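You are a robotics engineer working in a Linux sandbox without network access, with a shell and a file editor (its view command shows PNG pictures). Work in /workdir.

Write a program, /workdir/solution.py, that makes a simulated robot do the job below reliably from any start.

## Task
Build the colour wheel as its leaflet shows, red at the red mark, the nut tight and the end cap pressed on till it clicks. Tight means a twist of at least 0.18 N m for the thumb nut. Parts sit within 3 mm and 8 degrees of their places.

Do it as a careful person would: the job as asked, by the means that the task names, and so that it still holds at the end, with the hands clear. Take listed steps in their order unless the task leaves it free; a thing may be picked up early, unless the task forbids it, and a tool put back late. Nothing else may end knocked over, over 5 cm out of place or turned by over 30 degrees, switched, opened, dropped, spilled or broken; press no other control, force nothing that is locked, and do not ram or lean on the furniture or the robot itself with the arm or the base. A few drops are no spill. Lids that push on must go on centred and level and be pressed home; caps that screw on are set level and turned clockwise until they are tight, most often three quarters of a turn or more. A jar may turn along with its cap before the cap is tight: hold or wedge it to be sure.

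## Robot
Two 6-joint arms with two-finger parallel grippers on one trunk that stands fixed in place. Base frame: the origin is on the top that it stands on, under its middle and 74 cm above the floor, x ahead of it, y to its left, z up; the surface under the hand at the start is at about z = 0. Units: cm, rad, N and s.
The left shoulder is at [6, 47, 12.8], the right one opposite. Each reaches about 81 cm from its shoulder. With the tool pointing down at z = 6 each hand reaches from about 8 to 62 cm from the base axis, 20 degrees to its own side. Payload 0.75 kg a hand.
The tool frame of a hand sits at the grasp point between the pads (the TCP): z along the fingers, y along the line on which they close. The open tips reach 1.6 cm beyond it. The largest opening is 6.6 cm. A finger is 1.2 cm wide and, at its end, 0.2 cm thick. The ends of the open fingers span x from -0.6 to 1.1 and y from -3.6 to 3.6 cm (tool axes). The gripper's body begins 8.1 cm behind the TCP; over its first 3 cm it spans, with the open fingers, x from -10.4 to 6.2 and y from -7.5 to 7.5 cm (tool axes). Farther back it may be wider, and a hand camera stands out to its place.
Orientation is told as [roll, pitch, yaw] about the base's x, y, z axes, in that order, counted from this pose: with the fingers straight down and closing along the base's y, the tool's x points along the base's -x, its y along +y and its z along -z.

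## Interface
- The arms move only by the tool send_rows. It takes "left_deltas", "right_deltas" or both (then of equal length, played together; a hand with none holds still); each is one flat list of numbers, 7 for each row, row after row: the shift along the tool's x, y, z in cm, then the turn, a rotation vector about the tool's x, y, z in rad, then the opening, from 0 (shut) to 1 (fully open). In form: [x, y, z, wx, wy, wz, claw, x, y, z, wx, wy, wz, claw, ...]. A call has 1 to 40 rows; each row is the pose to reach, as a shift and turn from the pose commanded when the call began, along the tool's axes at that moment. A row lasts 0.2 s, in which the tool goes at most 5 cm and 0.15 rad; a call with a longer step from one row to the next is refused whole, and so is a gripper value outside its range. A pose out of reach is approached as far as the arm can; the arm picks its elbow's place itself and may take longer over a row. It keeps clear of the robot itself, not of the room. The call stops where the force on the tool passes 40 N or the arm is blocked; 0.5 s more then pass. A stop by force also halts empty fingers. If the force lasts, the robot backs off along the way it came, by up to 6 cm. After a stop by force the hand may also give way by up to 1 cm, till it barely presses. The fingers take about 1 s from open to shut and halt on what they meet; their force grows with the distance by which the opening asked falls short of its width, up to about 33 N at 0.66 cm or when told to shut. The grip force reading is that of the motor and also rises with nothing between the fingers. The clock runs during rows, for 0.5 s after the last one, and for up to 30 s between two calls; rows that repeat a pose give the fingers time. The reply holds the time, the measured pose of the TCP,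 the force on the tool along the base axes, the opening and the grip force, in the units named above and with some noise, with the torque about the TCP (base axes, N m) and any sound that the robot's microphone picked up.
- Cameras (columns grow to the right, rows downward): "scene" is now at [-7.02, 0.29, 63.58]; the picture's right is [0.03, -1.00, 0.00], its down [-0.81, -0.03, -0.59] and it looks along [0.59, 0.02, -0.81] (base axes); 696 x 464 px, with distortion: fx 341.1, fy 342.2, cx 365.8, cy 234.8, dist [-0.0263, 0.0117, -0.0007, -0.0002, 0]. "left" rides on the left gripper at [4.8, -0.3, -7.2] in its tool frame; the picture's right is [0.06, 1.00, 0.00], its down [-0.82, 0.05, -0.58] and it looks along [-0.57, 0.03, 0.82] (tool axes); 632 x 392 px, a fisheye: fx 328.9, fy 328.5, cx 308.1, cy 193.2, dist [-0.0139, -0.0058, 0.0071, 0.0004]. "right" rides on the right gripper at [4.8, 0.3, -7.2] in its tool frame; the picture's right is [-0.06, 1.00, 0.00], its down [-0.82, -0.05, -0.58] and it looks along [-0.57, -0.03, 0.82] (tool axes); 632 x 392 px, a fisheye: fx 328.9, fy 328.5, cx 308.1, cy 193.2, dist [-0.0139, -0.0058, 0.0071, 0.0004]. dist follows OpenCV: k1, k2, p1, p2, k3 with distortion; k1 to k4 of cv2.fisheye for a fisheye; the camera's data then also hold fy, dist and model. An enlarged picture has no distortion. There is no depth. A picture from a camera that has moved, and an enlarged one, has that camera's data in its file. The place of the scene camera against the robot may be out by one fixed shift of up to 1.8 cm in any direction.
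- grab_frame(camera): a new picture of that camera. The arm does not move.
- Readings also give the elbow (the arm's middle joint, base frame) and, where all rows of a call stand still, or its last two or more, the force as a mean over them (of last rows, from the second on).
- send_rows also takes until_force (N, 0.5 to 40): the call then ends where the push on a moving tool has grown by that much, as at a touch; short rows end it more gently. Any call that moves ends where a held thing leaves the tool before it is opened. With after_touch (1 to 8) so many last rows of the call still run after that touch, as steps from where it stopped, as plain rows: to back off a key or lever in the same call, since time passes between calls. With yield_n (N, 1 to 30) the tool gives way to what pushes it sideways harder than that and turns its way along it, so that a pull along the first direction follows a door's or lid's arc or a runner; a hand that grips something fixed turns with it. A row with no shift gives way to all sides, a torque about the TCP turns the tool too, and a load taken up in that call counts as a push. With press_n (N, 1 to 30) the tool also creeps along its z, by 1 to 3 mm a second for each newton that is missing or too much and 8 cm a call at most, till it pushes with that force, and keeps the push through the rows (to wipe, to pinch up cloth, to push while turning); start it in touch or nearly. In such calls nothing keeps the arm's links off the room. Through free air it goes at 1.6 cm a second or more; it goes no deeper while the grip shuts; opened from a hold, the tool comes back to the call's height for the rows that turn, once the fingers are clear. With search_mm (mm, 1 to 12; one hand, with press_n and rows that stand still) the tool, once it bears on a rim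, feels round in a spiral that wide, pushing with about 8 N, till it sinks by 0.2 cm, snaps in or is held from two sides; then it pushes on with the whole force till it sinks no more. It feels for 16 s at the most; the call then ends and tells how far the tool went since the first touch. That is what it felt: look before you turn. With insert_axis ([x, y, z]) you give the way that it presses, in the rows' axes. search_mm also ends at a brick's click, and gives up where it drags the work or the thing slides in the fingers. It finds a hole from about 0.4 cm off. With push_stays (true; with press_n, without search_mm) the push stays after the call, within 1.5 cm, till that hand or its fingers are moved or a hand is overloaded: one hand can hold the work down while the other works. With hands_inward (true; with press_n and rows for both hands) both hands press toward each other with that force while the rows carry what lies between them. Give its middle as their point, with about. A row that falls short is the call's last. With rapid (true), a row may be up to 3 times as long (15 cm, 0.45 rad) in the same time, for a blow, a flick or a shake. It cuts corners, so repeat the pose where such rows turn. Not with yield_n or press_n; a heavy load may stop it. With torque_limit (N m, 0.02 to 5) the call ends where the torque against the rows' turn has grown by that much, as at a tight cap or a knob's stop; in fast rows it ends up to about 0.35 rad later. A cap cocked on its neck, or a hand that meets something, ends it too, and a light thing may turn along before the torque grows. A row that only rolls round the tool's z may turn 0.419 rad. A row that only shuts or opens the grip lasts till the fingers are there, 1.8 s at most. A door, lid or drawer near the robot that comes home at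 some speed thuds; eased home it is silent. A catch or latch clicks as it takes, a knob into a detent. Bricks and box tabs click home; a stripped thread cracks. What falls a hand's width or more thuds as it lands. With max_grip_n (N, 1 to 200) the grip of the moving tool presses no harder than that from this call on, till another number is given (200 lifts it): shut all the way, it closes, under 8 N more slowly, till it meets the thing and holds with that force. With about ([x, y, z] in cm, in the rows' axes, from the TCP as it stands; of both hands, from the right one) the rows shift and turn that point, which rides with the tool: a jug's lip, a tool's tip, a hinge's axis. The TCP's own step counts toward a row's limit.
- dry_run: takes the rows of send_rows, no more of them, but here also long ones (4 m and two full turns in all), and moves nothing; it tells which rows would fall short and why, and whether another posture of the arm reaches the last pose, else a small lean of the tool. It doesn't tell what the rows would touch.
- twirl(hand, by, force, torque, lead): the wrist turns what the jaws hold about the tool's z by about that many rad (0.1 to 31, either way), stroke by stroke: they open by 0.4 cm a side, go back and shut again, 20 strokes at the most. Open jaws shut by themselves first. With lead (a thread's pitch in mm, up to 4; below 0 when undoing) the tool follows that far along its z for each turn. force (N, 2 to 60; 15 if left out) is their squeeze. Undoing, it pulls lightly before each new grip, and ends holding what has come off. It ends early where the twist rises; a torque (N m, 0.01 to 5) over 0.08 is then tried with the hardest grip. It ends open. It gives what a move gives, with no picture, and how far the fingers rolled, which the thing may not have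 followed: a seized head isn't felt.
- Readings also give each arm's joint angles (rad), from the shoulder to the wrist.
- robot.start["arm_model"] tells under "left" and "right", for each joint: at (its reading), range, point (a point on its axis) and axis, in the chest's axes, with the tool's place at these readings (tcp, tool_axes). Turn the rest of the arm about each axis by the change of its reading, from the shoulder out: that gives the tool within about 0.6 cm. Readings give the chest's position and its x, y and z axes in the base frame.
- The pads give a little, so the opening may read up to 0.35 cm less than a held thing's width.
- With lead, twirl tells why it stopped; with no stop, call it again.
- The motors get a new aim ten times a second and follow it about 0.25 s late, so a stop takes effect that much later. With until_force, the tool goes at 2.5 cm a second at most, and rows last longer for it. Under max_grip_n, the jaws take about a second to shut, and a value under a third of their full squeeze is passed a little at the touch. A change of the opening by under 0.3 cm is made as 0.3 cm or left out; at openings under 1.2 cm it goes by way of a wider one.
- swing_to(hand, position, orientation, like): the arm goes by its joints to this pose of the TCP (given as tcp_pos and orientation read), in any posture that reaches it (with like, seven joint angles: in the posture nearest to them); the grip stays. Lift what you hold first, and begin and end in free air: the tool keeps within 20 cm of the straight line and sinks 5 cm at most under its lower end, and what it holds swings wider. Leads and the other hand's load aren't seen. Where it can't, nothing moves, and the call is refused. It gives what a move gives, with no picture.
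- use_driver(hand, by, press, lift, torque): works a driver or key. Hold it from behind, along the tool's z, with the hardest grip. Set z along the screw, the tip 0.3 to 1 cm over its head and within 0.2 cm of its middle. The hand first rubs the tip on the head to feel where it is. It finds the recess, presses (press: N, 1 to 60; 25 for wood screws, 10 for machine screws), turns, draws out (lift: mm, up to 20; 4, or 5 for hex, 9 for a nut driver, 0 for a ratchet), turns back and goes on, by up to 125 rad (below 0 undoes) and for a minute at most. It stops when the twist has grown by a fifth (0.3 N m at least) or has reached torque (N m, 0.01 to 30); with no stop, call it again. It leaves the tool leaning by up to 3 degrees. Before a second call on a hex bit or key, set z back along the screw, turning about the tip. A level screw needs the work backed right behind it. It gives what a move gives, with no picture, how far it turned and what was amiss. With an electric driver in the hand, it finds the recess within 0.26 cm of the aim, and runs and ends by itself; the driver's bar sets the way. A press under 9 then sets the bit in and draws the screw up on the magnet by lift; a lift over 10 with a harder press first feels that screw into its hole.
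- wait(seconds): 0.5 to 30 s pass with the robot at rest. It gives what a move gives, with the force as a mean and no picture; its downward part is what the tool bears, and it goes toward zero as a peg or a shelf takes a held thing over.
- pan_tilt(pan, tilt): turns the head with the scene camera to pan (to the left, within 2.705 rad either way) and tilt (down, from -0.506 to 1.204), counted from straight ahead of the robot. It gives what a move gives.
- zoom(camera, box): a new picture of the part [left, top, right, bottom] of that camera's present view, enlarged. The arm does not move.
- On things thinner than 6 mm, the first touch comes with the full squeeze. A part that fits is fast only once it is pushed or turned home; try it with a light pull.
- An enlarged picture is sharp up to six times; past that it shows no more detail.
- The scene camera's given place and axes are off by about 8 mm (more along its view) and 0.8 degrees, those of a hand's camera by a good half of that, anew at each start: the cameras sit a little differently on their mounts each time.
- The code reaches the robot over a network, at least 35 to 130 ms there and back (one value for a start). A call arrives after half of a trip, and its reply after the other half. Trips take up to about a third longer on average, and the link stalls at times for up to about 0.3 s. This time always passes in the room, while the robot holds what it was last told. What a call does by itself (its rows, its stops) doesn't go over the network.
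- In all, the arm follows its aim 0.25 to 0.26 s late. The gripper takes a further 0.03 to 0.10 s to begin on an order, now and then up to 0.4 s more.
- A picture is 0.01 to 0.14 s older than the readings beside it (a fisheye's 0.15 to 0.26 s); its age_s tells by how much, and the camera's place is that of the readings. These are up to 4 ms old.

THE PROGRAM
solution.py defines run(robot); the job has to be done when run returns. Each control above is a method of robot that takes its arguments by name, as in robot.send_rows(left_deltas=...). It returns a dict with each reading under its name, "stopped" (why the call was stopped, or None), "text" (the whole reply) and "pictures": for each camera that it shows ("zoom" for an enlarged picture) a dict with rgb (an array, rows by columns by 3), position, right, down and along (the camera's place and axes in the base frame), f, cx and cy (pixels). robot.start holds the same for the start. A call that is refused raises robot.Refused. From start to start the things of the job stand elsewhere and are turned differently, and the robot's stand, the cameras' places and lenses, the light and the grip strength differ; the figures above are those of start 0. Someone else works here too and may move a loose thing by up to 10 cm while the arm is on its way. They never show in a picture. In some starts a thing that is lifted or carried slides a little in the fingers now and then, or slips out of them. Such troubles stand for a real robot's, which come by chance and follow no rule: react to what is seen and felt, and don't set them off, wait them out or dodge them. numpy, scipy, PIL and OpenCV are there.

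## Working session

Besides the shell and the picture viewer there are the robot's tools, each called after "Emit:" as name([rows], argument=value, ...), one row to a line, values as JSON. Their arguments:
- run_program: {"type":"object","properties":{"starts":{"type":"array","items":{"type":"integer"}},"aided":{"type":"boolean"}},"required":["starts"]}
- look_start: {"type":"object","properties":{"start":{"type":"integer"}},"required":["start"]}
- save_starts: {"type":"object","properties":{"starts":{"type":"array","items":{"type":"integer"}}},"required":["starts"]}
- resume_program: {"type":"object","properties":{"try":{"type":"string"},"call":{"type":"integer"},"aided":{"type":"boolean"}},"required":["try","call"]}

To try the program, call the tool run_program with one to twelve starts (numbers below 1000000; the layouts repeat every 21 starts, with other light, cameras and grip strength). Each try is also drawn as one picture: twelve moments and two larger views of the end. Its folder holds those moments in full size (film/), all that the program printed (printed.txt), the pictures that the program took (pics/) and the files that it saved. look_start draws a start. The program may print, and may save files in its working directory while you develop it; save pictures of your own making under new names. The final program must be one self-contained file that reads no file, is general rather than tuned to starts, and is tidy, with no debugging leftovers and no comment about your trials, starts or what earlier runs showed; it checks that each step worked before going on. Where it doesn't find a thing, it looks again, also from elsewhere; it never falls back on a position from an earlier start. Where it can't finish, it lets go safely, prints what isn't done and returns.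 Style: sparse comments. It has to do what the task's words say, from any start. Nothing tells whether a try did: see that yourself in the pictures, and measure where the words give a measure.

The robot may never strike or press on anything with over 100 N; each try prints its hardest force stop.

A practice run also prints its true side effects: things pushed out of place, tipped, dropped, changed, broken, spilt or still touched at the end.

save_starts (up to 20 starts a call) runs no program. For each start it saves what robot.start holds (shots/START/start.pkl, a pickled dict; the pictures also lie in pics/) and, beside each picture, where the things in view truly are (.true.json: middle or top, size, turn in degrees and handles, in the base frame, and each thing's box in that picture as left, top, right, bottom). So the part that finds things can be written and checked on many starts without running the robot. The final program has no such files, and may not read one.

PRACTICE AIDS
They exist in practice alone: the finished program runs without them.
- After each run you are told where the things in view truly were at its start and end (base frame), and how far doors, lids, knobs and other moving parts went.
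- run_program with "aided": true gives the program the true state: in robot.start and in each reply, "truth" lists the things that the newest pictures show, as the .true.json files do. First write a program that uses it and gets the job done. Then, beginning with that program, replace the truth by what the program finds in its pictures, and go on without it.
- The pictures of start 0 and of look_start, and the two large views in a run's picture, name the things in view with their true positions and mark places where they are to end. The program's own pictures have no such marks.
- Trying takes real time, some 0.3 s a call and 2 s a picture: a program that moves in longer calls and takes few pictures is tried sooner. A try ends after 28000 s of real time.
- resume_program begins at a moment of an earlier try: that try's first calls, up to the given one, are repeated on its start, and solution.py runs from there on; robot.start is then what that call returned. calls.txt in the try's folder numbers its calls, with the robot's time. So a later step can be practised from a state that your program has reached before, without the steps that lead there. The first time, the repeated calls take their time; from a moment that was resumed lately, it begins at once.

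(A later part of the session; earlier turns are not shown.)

```bash
cd /workdir/dev; cat src/d_find.py src/d_table.py src/e_arm.py
```

```text
# ---------------------------------------------------------------- finding things

def find_wheel(view, guess, reach, fitted=()):
    """The pose of the wheel in the camera's frame, sought by its pale rim within reach of a guess."""
    scale = 0.25
    grid, top, seen = view.top_view(guess, (0, 0), (reach + 14, reach + 14), 0, scale)
    pale = np.log(top[..., 2] + 10)
    pale[~seen] = pale[seen].mean()
    r = np.hypot(*np.mgrid[-52:53, -52:53]) * scale
    face, around = (r < RIM) & (r > (9.6 if fitted else -1)), (r > RIM) & (r < 13)
    score = cv2.matchTemplate(pale, (face / face.sum() - around / around.sum()).astype(np.float32), cv2.TM_CCORR)
    i, j = np.unravel_index(score.argmax(), score.shape)
    centred = guess @ pose(*grid[i + 52, j + 52])
    angles = np.arange(180) * PI / 90
    rim = view.sample(view.project(apply(centred, polar(np.linspace(9.2, 11, 7)[:, None], angles))))
    red = np.clip(np.log((rim[..., 0] + 5) / (rim[..., 1] + 5)) - 0.55, 0, 0.4).sum(0)
    turn = np.angle((red * np.exp(1j * angles)).sum())
    fits = [view.fit_wheel(centred @ pose(rz=a), fitted, (1, 1, 1, 0.05, 0.05, 0.08), (30, 15, 8, 4, 3, 2))
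            for a in (turn, wrap(8 * turn) / -8 + turn)]
    return max(fits, key=lambda fit: fit[2])


def tones(rgb, white):
    """Log lightness, redness and blueness against the wheel's bare face."""
    c = np.log((rgb + 8) / (white + 8))
    return np.stack([c.mean(-1), c[..., 0] - c[..., 1], c[..., 2] - c[..., 1]], -1)


def likeness(tone, part, shadow):
    """1 where a tone fits a part's colour, which a shadow may darken by the given amount."""
    colour, leeway = part.colour, 2 if part.shape is HUB else 1
    light = tone[..., 0] - colour[0]
    light = np.where(light < 0, np.minimum(light + shadow, 0), light)
    hue = np.array(colour[1:])
    strength = np.clip(tone[..., 1:] @ hue / (hue @ hue), 0.7, 1.2)
    off = norm(tone[..., 1:] - strength[..., None] * hue, axis=-1)
    return np.exp(-0.5 * ((light / (0.22 + 0.3 * norm(hue))) ** 2 + (off / (0.09 + 0.08 * norm(hue))) ** 2) / leeway ** 2)


def stencils(shape, yaw, scale):
    """Filters that score a shape's face against its surroundings, and its holes."""
    half = int((shape.size + 0.9) / scale)
    face, holes = np.zeros((2, 2 * half + 1, 2 * half + 1), np.uint8)

    def cells(points):
        return np.rint((apply(pose(rz=yaw), points)[:, 1::-1] / scale + half) * 8).astype(np.int32)

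    cv2.fillPoly(face, [cells(shape.outline)], 1, shift=3)
    for hole in shape.holes:
        cv2.circle(holes, cells(hole[None])[0].tolist(), int(6.4 * shape.bore / scale), 1, -1, shift=3)
    around = cv2.distanceTransform(1 - face, cv2.DIST_L2, 3) * scale
    band = (around > 0.1) & (around < 0.8)
    face = cv2.erode(face, np.ones((3, 3), np.uint8)) > cv2.dilate(holes, np.ones((3, 3), np.uint8))
    face, band, holes = (np.float32(cells / max(cells.sum(), 1)) for cells in (face, band, holes))
    return face - 0.6 * band, holes - 2 * face


def bare_face(view, T):
    uv = view.project(apply(T, polar(np.array([[6.3], [8.5], [10]]), np.arange(60) * PI / 30)))
    return np.median(view.sample(uv)[view.level_at(view.levels, uv) == 0], 0)


def candidates(view, part, centre, half, foot, scale, count):
    """Likely flat poses of a part around centre, with their scores, the best first."""
    shape = part.shape
    grid, top, seen = view.top_view(inv(view.pose), centre, np.add(half, shape.size + 1), foot + shape.height, scale / 2)
    grid, seen, top = grid[::2, ::2], seen[::2, ::2], cv2.GaussianBlur(top, (0, 0), 1.0)[::2, ::2]
    tone = tones(top, view.white).astype(np.float32)
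    like = (likeness(tone, part, view.shadow) * seen).astype(np.float32)
    plug = cv2.getStructuringElement(cv2.MORPH_ELLIPSE, (int(1.3 / scale) | 1,) * 2)
    dark = np.clip(cv2.morphologyEx(tone[..., 0].copy(), cv2.MORPH_BLACKHAT, plug) / 0.7, 0, 1)
    dark *= cv2.morphologyEx(like, cv2.MORPH_CLOSE, plug)
    by_face, by_holes = (0.1, 1.0) if shape is HUB else (1.0, 0.5)  # the hub has the colour of the board
    best, best_yaw = np.full(like.shape, -1.0), np.zeros(like.shape)
    for yaw in np.arange(0, max(shape.spin, 0.01), 4 * scale / shape.size) if like.max() > 0.3 else []:
        face, holes = stencils(shape, yaw, scale)
        score = by_face * cv2.filter2D(like, -1, face) + by_holes * cv2.filter2D(dark, -1, holes)
        best_yaw[score > best] = yaw
        best = np.maximum(best, score)
    best[(abs(grid[..., :2] - centre) > half).any(-1)] = -1
    found = []
    while len(found) < count and best.max() > 0.15:
        i = np.unravel_index(best.argmax(), best.shape)
        found.append((best[i], pose(*grid[i][:2], foot, rz=best_yaw[i])))
        best[norm(grid - grid[i], axis=-1) < 2] = -1
    return found


def colour_match(view, part, T):
    """How well the top face of a part that lies at T in the camera's frame shows its colour."""
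    shape = part.shape
    uv = view.project(apply(T, np.multiply.outer((0.68, 0.85), shape.outline) + (0, 0, shape.height)))
    seen = view.level_at(view.levels, uv) == 0
    return likeness(tones(view.sample(uv), view.white), part, view.shadow)[seen].sum() / max(seen.sum(), seen.size / 2)


def measure(view, part, guess, table):
    """Refines a rough pose of a part. Returns how well it fits, and the pose."""
    shape, eye = part.shape, view.pose[:3, 3]
    low, high = table.support(shape, guess)
    tilt, fits = 0.2 if high > low else 0.02, []
    for foot in np.linspace(low, high, 2 * max(1, round(high - low)) + 1)[1::2]:
        top = apply(guess, (0, 0, shape.height))
        top = eye + (top - eye) * (foot + shape.height - eye[2]) / (top[2] - eye[2])
        span = int(np.clip(view.f[0] / norm(top - eye) * (0.3 + 2 * tilt), 4, 30))
        spans = [s for s in (span, span // 2) if s > 6] + [min(span, 5), 3, 2]
        T, share, _ = view.fit_shape(shape, inv(view.pose) @ pose(*top - (0, 0, shape.height), rz=yaw_of(guess)),
                                     (0.4, 0.4, 0.1 + 2 * tilt, tilt, tilt, 0.12), spans)
        fits.append((share * colour_match(view, part, T) ** 0.5, view.pose @ T))
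    return max(fits, key=lambda fit: fit[0])


def locate(views, part, table):
    """The best fitting pose of a part in any of some (view, centre, half size, height), and how well it fits."""
    coarse = min(0.4, part.shape.width / 8)
    rough = [(score, view, T) for view, centre, half, foot in views
             for score, T in candidates(view, part, centre, half, foot, coarse, 3)]
    rough.sort(key=lambda item: -item[0])
    fits = [(0.0, None)]
    for score, view, T in rough[:4]:
        if score > 0.6 * rough[0][0]:
            for _, T in candidates(view, part, T[:2, 3], (1, 1), T[2, 3], coarse / 2.5, 1):
                flips = (0, PI) if part.shape.spin > PI else (0,)
                fits += [measure(view, part, T @ pose(rz=flip), table) for flip in flips]
    return max(fits, key=lambda fit: fit[0])
# ---------------------------------------------------------------- the table

class Table:
    """What stands where, as a map of heights."""
    CELL, CORNER, SIZE = 0.25, np.array([-60.0, -90.0]), (480, 720)

    def __init__(self, view, base):
        grid, top, seen = view.top_view(inv(view.pose), (0, 0), (30, 60), BOARD, 0.25)
        tone = tones(cv2.GaussianBlur(top, (0, 0), 1), view.white)
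        wood = (tone[..., 1] - tone[..., 2] > 0.22) & (tone[..., 1] > 0.05) & (tone[..., 2] < -0.1) & seen
        wood = cv2.morphologyEx(wood.astype(np.uint8), cv2.MORPH_OPEN, np.ones((5, 5), np.uint8))
        wood[norm(grid[..., :2], axis=-1) < RIM + 1] = 1
        labels = cv2.connectedComponents(wood)[1]
        wood = labels == labels[120, 240]
        local = apply(inv(base), grid[wood])
        spans = []
        for axis in (0, 1):
            counts, bins = np.histogram(local[:, axis], np.arange(-100, 100, 0.5))
            full = np.flatnonzero(counts > 0.5 * np.percentile(counts[counts > 0], 70))
            spans.append((bins[full[0]], bins[full[-1] + 1]))
        (near, far), (right, left) = self.spans = spans
        cells = np.stack(np.indices(self.SIZE), -1) * self.CELL + self.CORNER
        x, y, _ = np.moveaxis(apply(inv(base), np.dstack([cells, np.zeros(self.SIZE)])), -1, 0)
        self.floor = self.surface = np.where((x > near) & (y > right) & (y < left), BOARD, TABLE).astype(np.float32)
        leaflets = np.where(x > far, BOARD + 1.25 * (x - far), TABLE)
        robot = np.where(np.hypot(x, y) < 4, 80, np.where(np.hypot(x - 5, abs(y) - 47) < 8, 8, TABLE))
        self.fixed = np.maximum.reduce([self.floor, leaflets, robot, np.where(abs(y) > 58, 12, TABLE)]).astype(np.float32)

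    def at(self, heights, points):
        cells = np.clip(np.rint((points[..., :2] - self.CORNER) / self.CELL).astype(int), 0, np.subtract(self.SIZE, 1))
        return heights[cells[..., 0], cells[..., 1]]

    def support(self, shape, T):
        """The lowest and the highest at which a shape may rest there."""
        under = self.at(self.surface, apply(T, 1.15 * shape.outline))
        core = self.at(self.surface, apply(T, polar(min(shape.size, 1.2), np.arange(8) * PI / 4)))
        if under.max() > BOARD + 0.1:
            return min(under.min(), 0.0), under.max()
        return core.min() if core.min() == under.max() else under.min(), under.max()

    def heights(self, things, margin, ground=None):
        """The map with some (shape, pose) on it, everything widened by a margin."""
        heights = (self.fixed if ground is None else ground).copy()
        for top, shape, T in sorted(((apply(T, shape.outline)[:, 2].max() + shape.height, shape, T)
                                     for shape, T in things), key=lambda item: item[0]):
            cells = (apply(T, shape.outline)[:, :2] - self.CORNER) / self.CELL
            cv2.fillPoly(heights, [np.rint(cells[:, ::-1]).astype(np.int32)], float(top))
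        width = 2 * round(margin / self.CELL) + 1
        return cv2.dilate(heights, cv2.getStructuringElement(cv2.MORPH_ELLIPSE, (width, width)))

    def clearance(self, heights, points):
        return (points[..., 2] - self.at(heights, points)).min(-1)
# ---------------------------------------------------------------- arms

JOINTS = [0, 1, 3, 4, 5, 6]
WAIST, ROLL = 1.31, 2.85
STIFFNESS = np.array([280, 280, 280, 60, 60, 30])
SAG = np.array([0, -0.005, -0.028, 0, 0, 0])


class Arm:
    """One arm, steered by its joints so that their offsets, sag and friction can be allowed for."""

    def __init__(self, robot, side):
        self.robot, self.side = robot, side
        start = robot.start
        model, chest = start["arm_model"][side], frame(start["chest axes"], start["chest position"])
        self.zero, self.range = np.take(model["at"], JOINTS), np.take(model["range"], JOINTS, 0)
        self.points = apply(chest, np.take(model["point"], JOINTS, 0))
        self.axes = np.take(model["axis"], JOINTS, 0) @ chest[:3, :3].T
        self.axes /= norm(self.axes, axis=1, keepdims=True)
        self.twists = np.zeros((6, 4, 4))
        self.twists[:, :3, :3] = np.cross(np.eye(3), self.axes[:, None])
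        self.twists[:, :3, 3] = np.cross(self.points, self.axes)
        self.tool_at_zero = chest @ frame(model["tool_axes"], model["tcp"])
        self.shoulder, elbow, wrist = self.points[[1, 2, 4]]
        self.wrist, self.mirror = apply(inv(self.tool_at_zero), wrist), -np.sign(self.shoulder[1])
        self.stretch = norm(elbow - self.shoulder) + norm(wrist - elbow)
        self.q, self.slack, self.claw, self.snapped = self.zero, np.zeros(6), 1.0, False
        self.read(start)
        self.stated_mount = inv(self.forward(self.q)) @ View(start["pictures"][side]).stated
        self.base, self.offsets, self.mount = np.eye(4), np.zeros(6), self.stated_mount
        self.white, self.setbacks = None, []

    def chain(self, q):
        turn = (q - self.zero)[:, None, None]
        links = np.eye(4) + np.sin(turn) * self.twists + (1 - np.cos(turn)) * (self.twists @ self.twists)
        return np.array(list(itertools.accumulate(links, np.matmul)))

    def forward(self, q):
        return self.chain(q)[-1] @ self.tool_at_zero

    def jacobian(self, q):
        chain = self.chain(q)
        T = chain[-1] @ self.tool_at_zero
        axes = (chain[:, :3, :3] @ self.axes[..., None])[..., 0]
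        points = (chain[:, :3, :3] @ self.points[..., None])[..., 0] + chain[:, :3, 3]
        return T, np.c_[np.cross(axes, T[:3, 3] - points), axes].T

    def inverse(self, goal, q):
        for _ in range(20):
            T, J = self.jacobian(q)
            error = np.r_[goal[:3, 3] - T[:3, 3], cv2.Rodrigues(goal[:3, :3] @ T[:3, :3].T)[0].ravel()]
            step = np.linalg.solve(J, error)
            q = q + step / max(1, 2 * abs(step).max())
            if abs(step).max() < 1e-4:
                break
        return q

    def tool_at(self, q):
        return self.base @ self.forward(q + self.offsets)

    @property
    def tool(self):
        return self.tool_at(self.q)

    def posture(self, T):
        """For poses of the tool: spare reach, the waist's turn toward the trunk, wrist pitch and wrist roll."""
        T = inv(self.base) @ T
        wrist = T[..., :3, :3] @ self.wrist + T[..., :3, 3] - self.shoulder
        distance, heading = norm(wrist, axis=-1), np.arctan2(wrist[..., 1], wrist[..., 0])
        rise = np.arcsin(wrist[..., 2] / distance) - np.arccos(np.minimum(distance / self.stretch, 1))
        forearm, y, z = polar(np.cos(rise), heading, np.sin(rise)), T[..., :3, 1], T[..., :3, 2]
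        hinge = np.cross(forearm, z)
        roll = self.mirror * np.arctan2((np.cross(hinge, y) * z).sum(-1), (hinge * y).sum(-1)) - self.offsets[5]
        return self.stretch - distance, self.mirror * heading, np.arccos((forearm * z).sum(-1)), roll

    def strain(self, T):
        """How near the arm is to its limits, and to poses where it has failed; infinite beyond its limits."""
        spare, waist, pitch, roll = self.posture(T)
        rooms = np.array([(spare - 0.6) / 3, (WAIST - waist) * 10, (self.range[4, 1] - 0.08 - pitch) * 10,
                          (self.range[5, 1] - 0.08 - abs(roll)) * 3])
        strain = np.where((rooms > 0).all(0), (1 / (0.25 + abs(rooms))).sum(0), np.inf)
        return strain + sum(weight * np.maximum(0, 1 - apart(T, failed) / 2) for failed, weight in self.setbacks)

    def joints(self, T):
        """The joint readings at which the tool truly is at T, or None if it can't get there."""
        spare, waist, pitch, roll = self.posture(T)
        if spare < 0.25 or waist > WAIST + 0.025:
            return None
        q = self.inverse(inv(self.base) @ T, np.array([waist, 0.2, 1.3, 0, pitch, roll])) - self.offsets
        return q if (q > self.range[:, 0] + 0.01).all() and (q < self.range[:, 1] - 0.01).all() else None

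    def need(self, T):
        q = self.joints(T)
        if q is None:
            raise Trouble(f"the {self.side} hand can't reach its goal")
        return q

    def read(self, reply):
        T = pose(*reply[self.side + "_tcp_pos"])
        T[:3, :3] = Rotation.from_euler("xyz", reply[self.side + "_orientation"]).as_matrix()
        self.q = self.inverse(T @ DOWN, np.take(reply[self.side + "_joint angles"], JOINTS))
        self.width, self.reply = reply[self.side + "_width"], reply
        self.snapped |= any(sound in str(reply.get("heard")) for sound in ("snap", "click"))

    def friction(self, q):
        """How far the command has to lead each joint before it moves."""
        reach = norm(self.forward(q)[:2, 3] - self.shoulder[:2])
        return np.array([3.5, 1.5 + 0.21 * reach, 8, 3, 3, 4]) / 1000

    def rows(self, path):
        """The rows for a list of joint positions, with the last one and the lead of its command."""
        origin, rows, last, lead = inv(self.forward(self.q + SAG + self.slack)), [], self.q, self.slack
        row = np.zeros(6)
        for q in path:
            turning = abs(q - last) > 3e-4
            lead, last = np.where(turning, self.friction(q) * np.sign(q - last), lead), np.where(turning, q, last)
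            turn, row = row[3:], unpose(origin @ self.forward(last + SAG + lead))
            if norm(row[3:] - turn) > PI:
                row[3:] *= 1 - 2 * PI / norm(row[3:])
            rows += [*row, self.claw]
        return {self.side + "_deltas": [float(x) for x in rows]}, last, lead

    def send(self, path, free=True, **options):
        """Plays a list of joint positions. With free, nothing but friction holds the arm back."""
        for first in range(0, len(path), 40):
            before = self.q
            rows, last, lead = self.rows(path[first:first + 40])
            self.read(self.robot.send_rows(**rows, **options))
            if self.reply["stopped"] or "out of reach" in self.reply["text"]:
                self.slack = np.zeros(6)
                if "left the tool" in self.reply["text"]:
                    raise Trouble(f"a part slipped out of the {self.side} hand")
                return False
            self.slack, band = last + lead - self.q, self.friction(self.q)
            if free:
                moved = (abs(self.q - before) > 1.5e-3) & (last != before)
                self.slack = np.where(moved, band * np.sign(lead), np.clip(self.slack, -band, band))
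        return True

    def route(self, goals, pace=1.0):
        """Joint positions on the way through some poses."""
        path, last = [], self.q
        for q in map(self.need, goals):
            way = self.jacobian((q + last) / 2)[1] @ (q - last)
            count = int(max(norm(way[:3]) / 2.6, norm(way[3:]) / 0.1, abs(q - last).max() / 0.1) / pace + 1 + 1 / pace)
            share = np.linspace(0, 1, count + 1)[1:, None]
            path += [*(last + (q - last) * (share - 0.04 * np.sin(2 * PI * share))), q]
            last = q
        return path

    def allows(self, *goals):
        """Whether the arm keeps clear of the robot itself on the way through some poses."""
        return "short" not in self.robot.dry_run(**self.rows(self.route(goals, 3)[:40])[0])["text"]

    def swing(self, *goals):
        if not self.send(self.route(goals)):
            raise Trouble(f"the {self.side} hand was stopped on its way")

    def glide(self, goal, stride=0.5, free=True, **options):
        """Goes to a pose in a straight line."""
        start = self.tool
        way = unpose(inv(start) @ goal)
        count = int(max(norm(way[:3]) / stride, norm(way[3:]) / 0.08)) + 1
        path = [self.need(start @ pose(*way * k / count)) for k in range(1, count + 1)]
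        return self.send(path + path[-1:], free, **options)

    def miss(self, goal, point=(0, 0, 0)):
        return apply(goal, point) - apply(self.tool, point)

    def settle(self, goal, across, height, point=(0, 0, 0), tries=5):
        """Brings a point of the tool close to its goal, at last with the wrist, which sticks least."""
        for _ in range(tries):
            miss, turn = self.miss(goal, point), unpose(inv(self.tool) @ goal)[3:]
            note("  miss", miss, np.degrees(turn))
            coarse = abs(miss[2]) > height or norm(turn) > 0.02 or norm(miss[:2]) > 0.3
            if not coarse and norm(miss[:2]) < across:
                return True
            step = self.need(goal) - self.q
            if coarse:
                step[abs(step) < 1.2e-3] = 0
            else:
                J = np.array([apply(self.tool_at(self.q + e * 1e-4), point) - apply(self.tool, point)
                              for e in np.eye(6)[3:5]]).T / 1e-4
                step = np.r_[0, 0, 0, np.linalg.solve(J[:2], miss[:2]), step[5] * (abs(step[5]) > 4e-3)]
            self.send([self.q + step] * 3)
        return False

    def rise(self, height):
        """Goes straight up, as far as the arm can."""
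        goals = [raised(self.tool, z) for z in np.arange(height, 0.2, -0.5)]
        goal = next((T for T in goals if self.joints(T) is not None), self.tool)
        for _ in range(4):
            if self.miss(goal)[2] > 0.6:
                self.glide(goal, 0.8)

    def bear(self, force):
        """Pushes straight down with about that force, without leaning the tool."""
        step = self.jacobian(self.q)[1][2] / 100 / STIFFNESS * -force
        self.send([self.q + step * share for share in (0.25, 0.5, 0.75, 1, 1, 1)], False)

    def ease(self):
        self.bear(0.5)

    def search(self, force, width):
        """Feels for a hole in a spiral; True if the held thing sank into it."""
        down = -(self.base @ self.forward(self.q + SAG + self.slack))[2, :3]
        return not self.send([self.q] * 2, False, press_n=force, search_mm=width, insert_axis=[float(x) for x in down])

    @property
    def rolled(self):
        return self.mirror * self.q[5]

    def roll(self, to, step, **options):
        """Turns the wrist alone, to an angle counted clockwise from its middle. False if it was stopped."""
        whole = np.clip(to, -ROLL, ROLL) - self.rolled
        for by in [whole / 2] * 2 if abs(whole) > 3 else [whole]:
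            turns = [*np.linspace(0, by, int(abs(by) / step) + 2)[1:], by, by]
            rows = [x for turn in turns for x in (0, 0, 0, 0, 0, float(turn), self.claw)]
            self.read(self.robot.send_rows(**{self.side + "_deltas": rows}, **options))
            if self.reply["stopped"]:
                self.slack = np.zeros(6)
                return False
        return True

    @property
    def twist(self):
        return self.reply[self.side + "_wrist_torque"][2]

    def jaws(self, width):
        self.claw = float(np.clip(width / FULL_OPEN, 0, 1))
        self.send([self.q] * 2, False)

    def look(self):
        """A picture from the hand's camera, with the fingers masked."""
        time.sleep(0.3)  # the picture is older than the readings
        view = View(self.robot.grab_frame(camera=self.side)["pictures"][self.side])
        view.mount = self.mount @ inv(self.forward(self.q) @ self.stated_mount) @ view.stated
        view.pose, view.white = self.tool @ view.mount, self.white
        view.cover_fingers(inv(view.mount), self.width)
        return view

    def calibrate(self, sightings, fingers=None):
        """Fits the base, the joints' offsets and the camera's mount to sightings of the wheel."""
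        def unpack(x):
            return pose(*x[:6]) @ base, x[6:12], pose(*x[12:]) @ self.stated_mount

        def errors(x):
            base, offsets, mount = unpack(x)
            seen = [unpose(base @ self.forward(q + offsets) @ mount @ T) / (0.04, 0.04, 0.05, 0.002, 0.002, 0.002)
                    for q, T in sightings]
            prior = np.r_[x[3:5] / 0.005, offsets / (0.005, 0.007, 0.007, 0.04, 0.03, 0.03), x[12:15] / 0.6, x[15:] / 0.007]
            if fingers is not None:
                prior = np.r_[prior, (mount[:3, 3] - fingers) / 0.03]
            return np.r_[np.ravel(seen), prior]

        base = pose(*self.base[:3, 3], rz=yaw_of(self.base))
        fit = least_squares(errors, np.zeros(18), loss="soft_l1", f_scale=2, x_scale="jac")
        self.base, self.offsets, self.mount = unpack(fit.x)
        return np.abs(fit.fun[:6 * len(sightings)]).reshape(-1, 6).max(1)
```

```bash
cd /workdir/dev; sed -n 1,380p src/f_build.py
```

```text
# ---------------------------------------------------------------- the job

RELAY, CRUISE, THREAD, TWIST = 7, 3.3, 6.2, 0.18
OVER_POST = POST_TOP + TIP + 1
NUT_GRIP, NUT_BEAR = 2.0, 6


class Builder:
    def __init__(self, robot):
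        self.robot = robot
        self.arms = [Arm(robot, side) for side in ("right", "left")]
        self.parts, self.placed = leaflet(), []
        self.wheel, self.wheel_lost = np.eye(4), False
        self.lens = self.base = self.white = self.table = None
        self.active = self.held = self.grip = self.hold = self.aim = self.twist = None

    # -------- looking

    def overview(self):
        view = View(self.robot.grab_frame(camera="scene")["pictures"]["scene"])
        self.lens = view
        if self.base is not None:
            view.pose, view.white = self.base @ view.stated, self.white
        return view

    def close_up(self, centre, half):
        """An enlarged scene picture of a patch of the table."""
        corners = [(centre[0] + sx * half[0], centre[1] + sy * half[1], BOARD) for sx in (-1, 1) for sy in (-1, 1)]
        uv = np.clip(self.lens.project(apply(inv(self.base @ self.lens.stated), corners)), 0, self.lens.size - 1)
        view = View(self.robot.zoom(camera="scene", box=[int(x) for x in (*uv.min(0), *uv.max(0))])["pictures"]["zoom"])
        view.pose, view.white = self.base @ view.stated, self.white
        return view

    def set_frame(self):
        """Finds the bare wheel and ties the working frame to it. Returns a picture of the table."""
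        self.base, self.wheel = None, np.eye(4)
        for pan, tilt in ((0, 1.08), (0.3, 1.0), (-0.3, 1.0)):
            self.robot.pan_tilt(pan=pan, tilt=tilt)
            view = self.overview()
            T, share, _ = find_wheel(view, inv(view.stated) @ pose(33, 0, -TABLE), 15)
            if share > 0.5:
                break
        else:
            raise Trouble("the wheel's base was not found")
        self.base = inv(view.stated @ T)
        near = self.close_up((0, 0), (13, 13))
        T, _, _ = near.fit_wheel(inv(near.pose), [], (1, 1, 1, 0.05, 0.05, 0.05), (8, 4, 3, 2))
        self.base, self.white = inv(near.stated @ T), bare_face(near, T)
        view.pose, view.white = self.base @ view.stated, self.white
        for arm in self.arms:
            arm.base = self.base
        return view

    def follow_wheel(self):
        """Looks for the wheel from the head. True if it has been moved."""
        view = self.overview()
        T, share, _ = find_wheel(view, inv(view.pose) @ self.wheel, 13, self.fitted())
        note("follow", unpose(view.pose @ T), share)
        if share < 0.4:
            raise Trouble("the wheel's base was not found")
        found = pose(*(view.pose @ T)[:2, 3], rz=yaw_of(view.pose @ T))
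        moved, self.wheel_lost = apart(found, self.wheel, 2) > 0.7, False
        if moved:
            self.wheel = found
        return moved

    def find(self, views, part, enough):
        blocks = [(shape, self.wheel @ seat) for shape, seat in self.fitted() if shape.spin > PI]
        self.table.surface = self.table.heights([(WHEEL, self.wheel), *blocks], 0, self.table.floor)
        fit, T = locate(views, part, self.table)
        note("found", part.name, fit, None if T is None else unpose(T))
        return T if fit > enough else None

    def survey(self, parts, views):
        """Looks for parts on the table, where nothing else is known to be."""
        def mask(shape, T):
            for view, *_ in views:
                view.cover(shape, inv(view.pose) @ T, HIDDEN, margin=2)

        for shape, T in self.things():
            mask(shape, T)
        for part in parts:
            for T in part.missed:
                if sum(apart(T, other, 2) < 3 for other in part.missed) > 1:
                    mask(part.shape, T)
            part.lies = self.find(views, part, 0.35)
            if part.lies is not None:
                mask(part.shape, part.lies)

    def whole_table(self):
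        return [(self.close_up((x, y), (18, 21)), (x, y), (14, 17), BOARD) for x in (-18, 9) for y in (-31, 2, 35)]

    def calibrate(self, arm):
        """Looks at the wheel from several sides to learn how the arm and its camera really sit."""
        x, y, _ = apply(arm.base, arm.shoulder)
        sightings, fingers = [], []
        for side, distance, height, turn, lean, roll in ((0, 11, 15, 0, 0, 0), (-0.7, 9, 12, -1.3, 0.1, 0.2),
                                                         (0.7, 9, 12, 1.3, 0.1, -0.2), (0, 7, 12, 0, 0.25, 0),
                                                         (0, 19, 7, 0, 0.05, 0), (0, 12, 11, 0, -0.25, 0)):
            toward = pose(rz=np.arctan2(y, x))
            goal = toward @ pose(*polar(distance, side, height), rz=turn + PI) @ pose(rx=roll, ry=-lean) @ DOWN
            while arm.posture(goal)[0] < 1:
                goal[:3, 3] += 0.5 * toward[:3, 0]
            arm.swing(goal)
            view = arm.look()
            if sightings:
                T, share, _ = view.fit_wheel(inv(view.pose), [], (1, 1, 1, 0.05, 0.05, 0.05), (40, 20, 10, 5, 3, 2))
            if not sightings or share < 0.6:
                T, share, _ = find_wheel(view, inv(view.pose), 7)
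            if share < 0.5:
                continue
            if not sightings:
                arm.base, arm.white = inv(view.pose @ T) @ arm.base, bare_face(view, T)
            sightings.append((arm.q, inv(arm.mount) @ view.mount @ T))
            errors = arm.calibrate(sightings)
            if len(sightings) > 3:
                rows = finger_edges(arm.width)
                T, share, _ = view.fit(inv(view.mount), lambda T: (rows, 0 * view.levels),
                                       (0.15, 0.15, 0.15, 1e-4, 1e-4, 1e-4), (14, 7, 4, 2), faint=0.1)
                if share > 0.7:
                    fingers.append(inv(T)[:3, 3])
        if len(sightings) < 4:
            raise Trouble(f"the {arm.side} hand's camera did not find the wheel")
        errors = arm.calibrate(sightings, np.median(fingers, 0) if fingers else None)
        note("calib", arm.side, errors, unpose(inv(arm.base)), np.degrees(arm.offsets), unpose(arm.mount @ inv(arm.stated_mount)), len(fingers))

    def sight_wheel(self, view, *new):
        guess = inv(view.pose) @ self.wheel
        for spread, spans in ((0.2, (10, 5, 3, 2)), (1.0, (45, 22, 11, 5, 3, 2))):
            sigma = (spread, spread, 0.15, 0.004, 0.004, spread / 10)
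            T, share, count = view.fit_wheel(guess, self.fitted(*new), sigma, spans)
            note("wheel", unpose(view.pose @ T), share, count)
            if share > 0.5 and count > 40:
                self.wheel = view.pose @ T
                return
        self.wheel_lost = True
        raise Trouble("the wheel's base is not where it was")

    def sight_on_wheel(self, view, part):
        """The pose of a part if a picture shows it at its seat or on the post, else None."""
        shape, wheel, levels = part.shape, inv(view.pose) @ self.wheel, np.zeros_like(view.levels)
        for other in sorted(self.placed, key=lambda other: other.top):
            if other is not part and other.top >= part.top:
                view.cover(other.shape, wheel @ other.seat, 1 + 10 * (other.top - part.top), levels)
        if shape is not CAP:
            view.cover(disc(POST_RADIUS, POST_TOP, foot=part.top), wheel, 100, levels, margin=2)
        view.levels = np.maximum(view.levels, levels)
        guesses, sigma = [part.seat], (0.15, 0.15, 0.2, 0.03, 0.03, 0.08)
        if shape in (NUT, CAP):
            guesses, sigma = [part.seat, raised(part.seat, 0.6)], (0.3 if shape is NUT else 0.1,) * 2 + (0.3, 0.02, 0.02, 0.02)
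        elif shape is POINTER:
            guesses = [part.seat @ pose(rz=turn) for turn in sorted(np.arange(-7, 8) * 0.21, key=abs)]
        best = 0.4, None
        for guess in guesses:
            T, share, _ = view.fit_shape(shape, wheel @ guess, sigma, (24, 12, 6, 3, 2))
            note("on wheel", part.name, unpose(inv(wheel @ part.seat) @ T), share, colour_match(view, part, T))
            best = max(best, (share * colour_match(view, part, T) ** 0.5, view.pose @ T), key=lambda fit: fit[0])
            if best[0] > 0.75:
                break
        return best[1]

    def on_post(self, T):
        x, y, z = (inv(self.wheel) @ T)[:3, 3]
        return np.hypot(x, y) < 0.8 and z < POST_TOP - 0.2

    def arrived(self, part):
        """Whether a part was last seen at its seat or, if it needs more than setting down, on the post."""
        if part.lies is None or part.shape in (NUT, CAP):
            return part.lies is not None and self.on_post(part.lies)
        seat = self.wheel @ part.seat
        off = unpose(inv(seat) @ nearest_turn(part.shape, part.lies, seat))
        return norm(off[:2]) < 0.3 and abs(off[2]) < 0.55 and norm(off[3:]) < 0.11

    # -------- getting about

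    def fitted(self, *new):
        return [(part.shape, part.seat) for part in (*self.placed, *new)]

    def things(self, without=None):
        things = [(WHEEL, self.wheel), (POST, self.wheel)] + [(shape, self.wheel @ seat) for shape, seat in self.fitted()]
        return things + [(part.shape, part.lies) for part in self.parts if part.lies is not None and part is not without]

    def obstacles(self, without, margins=(0.25, 1.0)):
        return [self.table.heights(self.things(without), margin) for margin in margins]

    def park(self, arm):
        goal = arm.base @ pose(28, arm.shoulder[1], 24) @ DOWN
        if self.active is arm:
            self.travel(arm, goal)
        else:
            arm.swing(goal)

    def use(self, arm):
        if self.active not in (None, arm):
            self.park(self.active)
        self.active = arm

    def go_over(self, place, z):
        """Brings the handier arm upright over a place, with open jaws."""
        grip, heights = grips(NUT)[0], self.obstacles(None)
        place = pose(*place[:2], z - grip.tool[2, 3])[None]
        ways = [(*self.effort(arm, grip, place, 0.5, heights), arm) for arm in self.arms]
        _, turned, arm = min(ways, key=lambda way: way[0][0] - 0.5 * (way[2] is self.active))
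        self.use(arm)
        arm.claw, self.aim = 1.0, turned[0] @ grip.tool
        self.travel(arm, self.aim)
        return arm

    def waypoints(self, arm, goal):
        """Joint positions: the present one, the goal's, and others over them and round the wheel."""
        start, middle = arm.tool, arm.tool_at((arm.q + arm.need(goal)) / 2)
        stops = []
        for end, rise, pull in itertools.product((start, goal), (0, 1.5, 3, 5, 8, 11), (0, 4)):
            inward = apply(arm.base, arm.shoulder)[:2] - end[:2, 3]
            stops += [pose(*inward * pull / norm(inward), rise) @ end] * (rise + pull > 0)
        for T, (radius, z), angle in itertools.product((middle, goal), ((8, 8), (14, 7.5)), np.arange(8) * PI / 4):
            stops.append(frame(T[:3, :3].T, apply(self.wheel, polar(radius, angle, z))))
        return [arm.q, arm.need(goal)] + [q for q in map(arm.joints, stops) if q is not None]

    def travel(self, arm, goal):
        """Takes the hand, with what it holds, to a goal by a short way that leaves room."""
        points = [BODY] + [finger_hull(side, width)[::2].reshape(-1, 3)
                           for side in (-1, 1) for width in (arm.width, arm.width if self.held else FULL_OPEN)]
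        if self.held:
            points += [apply(self.hold, share * self.held.shape.outline) for share in (0.5, 1)]
        points, joints = np.vstack(points), self.waypoints(arm, goal)
        margins = (0, 0.5, 1, 1.5, 2)
        maps = list(zip(margins, self.obstacles(self.held, margins)))
        stops = np.array([arm.tool_at(q) for q in joints])

        def room(poses):
            cloud = apply(poses, points)
            return np.max([np.minimum(margin, self.table.clearance(heights, cloud)) for margin, heights in maps], 0)

        def risk(a, b):
            count = int(1.5 * apart(stops[a], stops[b])) + 2
            poses = np.array([arm.tool_at(q) for q in np.linspace(joints[a], joints[b], count)])
            away = apart(poses[:, None], stops[:2], 2)
            lack = np.minimum((at_ends + 0.3 * away).min(1), 2) - room(poses)
            low = np.minimum(CRUISE - apply(poses, points)[..., 2].min(1), away.min(1) - 1.5)
            return 40 * max(lack.max() - 0.2, 0) ** 2 + 20 * max(lack.max() - 0.2, 0) + 5 * max(low.max(), 0)

        at_ends, checked = room(stops[:2]), {}
        cost = apart(stops[:, None], stops) + 2
        for _ in range(8):
            while True:
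                before, way = dijkstra(cost, indices=0, return_predecessors=True)[1], [1]
                while way[0]:
                    way.insert(0, before[way[0]])
                legs = list(zip(way, way[1:]))
                if all(leg in checked for leg in legs):
                    break
                for leg in set(legs) - set(checked):
                    checked[leg] = risk(*leg)
                    cost[leg] += checked[leg]
            note("way", [int(i) for i in way], [round(checked[leg]) for leg in legs], len(checked))
            if max(checked[leg] for leg in legs) > 110:
                break
            if arm.allows(*stops[way[1:]]):
                return arm.swing(*stops[way[1:]])
            cost[way[:-1], way[1:]] += 25
        raise Trouble(f"the {arm.side} hand has no free way")

    # -------- planning

    def effort(self, arm, grip, places, rise, heights, fingers=True):
        """How awkward it is to hold a shape at each of some places and to lift it, and its best turn there."""
        turned = places[:, None] @ grip.shape.turns
        T = turned @ grip.tool
        cost = (arm.strain(T) + arm.strain(raised(T, rise))) / 2
        T = T[cost < np.inf]
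        body = apply(T, BODY)
        room = self.table.clearance(heights[1], body)
        extra = np.where(room > 0.3, 2 / (0.2 + abs(room)), np.inf)
        extra += np.maximum(0, 12 - norm(body[..., :2] - apply(arm.base, arm.shoulder)[:2], axis=-1).min(-1))
        if fingers:
            tips = np.vstack([finger_hull(side, grip.opening)[:12:2].reshape(-1, 3) for side in (-1, 1)])
            extra += 20 * np.maximum(0, -self.table.clearance(heights[0], apply(T, tips)))
        cost[cost < np.inf] += extra
        return cost.min(1), turned[np.arange(len(places)), cost.argmin(1)]

    def plans(self, part):
        """Ways to go on with a part, the easiest first: to its seat, to a free spot, or with a push."""
        shape, heights = part.shape, self.obstacles(part)
        over = shape.height + 1 if shape.spin > PI else POST_TOP + 1 - part.seat[2, 3]
        ways = list(itertools.product(self.arms, grips(shape)))
        puts = {way: self.effort(*way, (self.wheel @ part.seat)[None], over, heights, False)
                for way in ways if not way[1].rough}
        puts = {way: (put + way[1].unfit, target) for way, (put, target) in puts.items()}
        takes = {way: self.effort(*way, part.lies[None], 4, heights) for way in puts}
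        found = [(way[1].cost + takes[way][0][0] + put[0], *way, takes[way][1][0], inv(self.wheel) @ target[0], self.fit)
                 for way, (put, target) in puts.items()]
        if min(plan[0] for plan in found) > 14:
            takes = {way: self.effort(*way, part.lies[None], 4, heights) for way in ways}
            easiest = sorted(ways, key=lambda way: way[1].cost + takes[way][0][0])[:10]
            spots = self.spots(shape, heights[1])
            stops = {way: self.effort(*way, spots, 4, heights) for way in {*easiest, *puts}}
            onward = np.min([way[1].cost + stops[way][0] + put for way, (put, _) in puts.items()], 0)
            onward = RELAY + np.minimum(onward, RELAY + np.min(
                [way[1].cost + stops[way][0] + (stops[way][0] + onward).min() for way in puts], 0))
            for way in easiest:
                total = way[1].cost + takes[way][0][0] + stops[way][0] + onward
                found.append((total.min(), *way, takes[way][1][0], stops[way][1][total.argmin()], self.set_down))
            if shape.spin > PI and min(plan[0] for plan in found) > onward.min() + 14:
                found += [(cost + onward.min() + RELAY, *rest) for cost, *rest in self.shoves(part, ways, heights)]
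        return sorted((plan for plan in found if plan[0] < np.inf), key=lambda plan: plan[0])

    def shoves(self, part, ways, heights):
        """Plans that turn a block where it lies, each with the cost of taking it afterwards."""
        results = np.array([part.lies @ push.result for push in pushes(part.shape)])
        later = np.min([way[1].cost + self.effort(*way, results, 4, heights)[0] for way in ways], 0)
        later += 20 * np.maximum(0, -0.3 - self.table.clearance(heights[0], apply(results, part.shape.outline)))
        for arm, (push, result, cost) in itertools.product(self.arms, zip(pushes(part.shape), results, later)):
            effort = self.effort(arm, push, np.array([part.lies, part.lies @ push.shift]), 4, heights)[0].max()
            yield push.cost + effort + cost, arm, push, part.lies, result, None

    def spots(self, shape, heights):
        """Poses in which a shape would lie flat and free."""
        centres = np.array(list(itertools.product(np.arange(-20, 12, 2.0), np.arange(-26, 32, 3.0), [0])))
        under = self.table.at(heights, centres[:, None] + polar(
            np.linspace(0, shape.size - 0.3, 5)[:, None], np.arange(24) * PI / 12).reshape(-1, 3))
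        centres[:, 2] = self.table.at(self.table.floor, centres)
        return np.array([pose(*centre, rz=yaw) for centre in centres[(under == centres[:, 2:]).all(1)]
                         for yaw in np.arange(0, max(shape.spin, 0.01), PI / 8)])

    def choose(self, part):
        """The easiest plan that the arm can begin without meeting the robot itself."""
        for _ in range(12):
            for cost, arm, grip, source, target, then in self.plans(part)[:1]:
                self.use(arm)
                arm.claw, self.aim = 1.0, source @ grip.tool
                if arm.allows(raised(self.aim, 4), self.aim):
                    note("plan", part.name, cost, arm.side, unpose(grip.tool @ DOWN), unpose(source), unpose(target), then and then.__name__)
                    return grip, source, target, then
                note("refused", unpose(grip.tool @ DOWN), arm.side)
                arm.setbacks.append((self.aim, 30))
                break
            else:
                break
        raise Trouble(f"no hand can bring the {part.name} to its place")

    # -------- picking up

    def approach(self, part, grip, source):
        """Looks at a part from ever nearer and lowers the fingers beside it. False if the plan has to be made anew."""
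        arm, shape = self.active, part.shape
        self.travel(arm, raised(source @ grip.tool, 4))
        view = arm.look()
        foot = BOARD if norm((source - self.wheel)[:2, 3]) > RIM + 2 else source[2, 3]
        part.lies = (self.sight_on_wheel(view, part) if self.on_post(source)
                     else self.find([(view, source[:2, 3], (3, 3), foot)], part, 0.48))
        if part.lies is None:
            part.missed.append(source)
            raise Trouble(f"the {part.name} is not where it was")
        part.lies = nearest_turn(shape, part.lies, source)
        if self.arrived(part) or apart(source, part.lies) > 3 or any(
                arm.joints(raised(part.lies @ grip.tool, z)) is None for z in (0, 3)):
            return False
        arm.glide(raised(part.lies @ grip.tool, shape.depth + 0.8), 1.0)
        view = arm.look()
        T, share, _ = view.fit_shape(shape, inv(view.pose) @ part.lies, (0.2, 0.2, 0.08, 0.02, 0.02, 0.04), (12, 6, 3, 2))
        note("close", unpose(view.pose @ T), share, colour_match(view, part, T))
        if share * colour_match(view, part, T) ** 0.5 < 0.35:
            raise Trouble(f"the {part.name} was lost from sight")
        part.lies = nearest_turn(shape, view.pose @ T, source)
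        goal = part.lies @ grip.tool
        arm.jaws(grip.opening)
        arm.settle(raised(goal, shape.depth + 0.6), 0.15, 0.4, tries=2)
        arm.glide(raised(goal, 0.25), 0.4)
        for _ in range(2):
            if 0.06 < -arm.miss(goal)[2] < 0.7:
                arm.glide(goal)
        note("at grip", unpose(inv(goal) @ arm.tool))
        if abs(arm.miss(goal)[2]) > 0.35:
            raise Trouble(f"the fingers did not get down beside the {part.name}")
        return True

    def shove(self, part, push):
        arm, lies = self.active, part.lies
        part.lies = lies @ push.result
```

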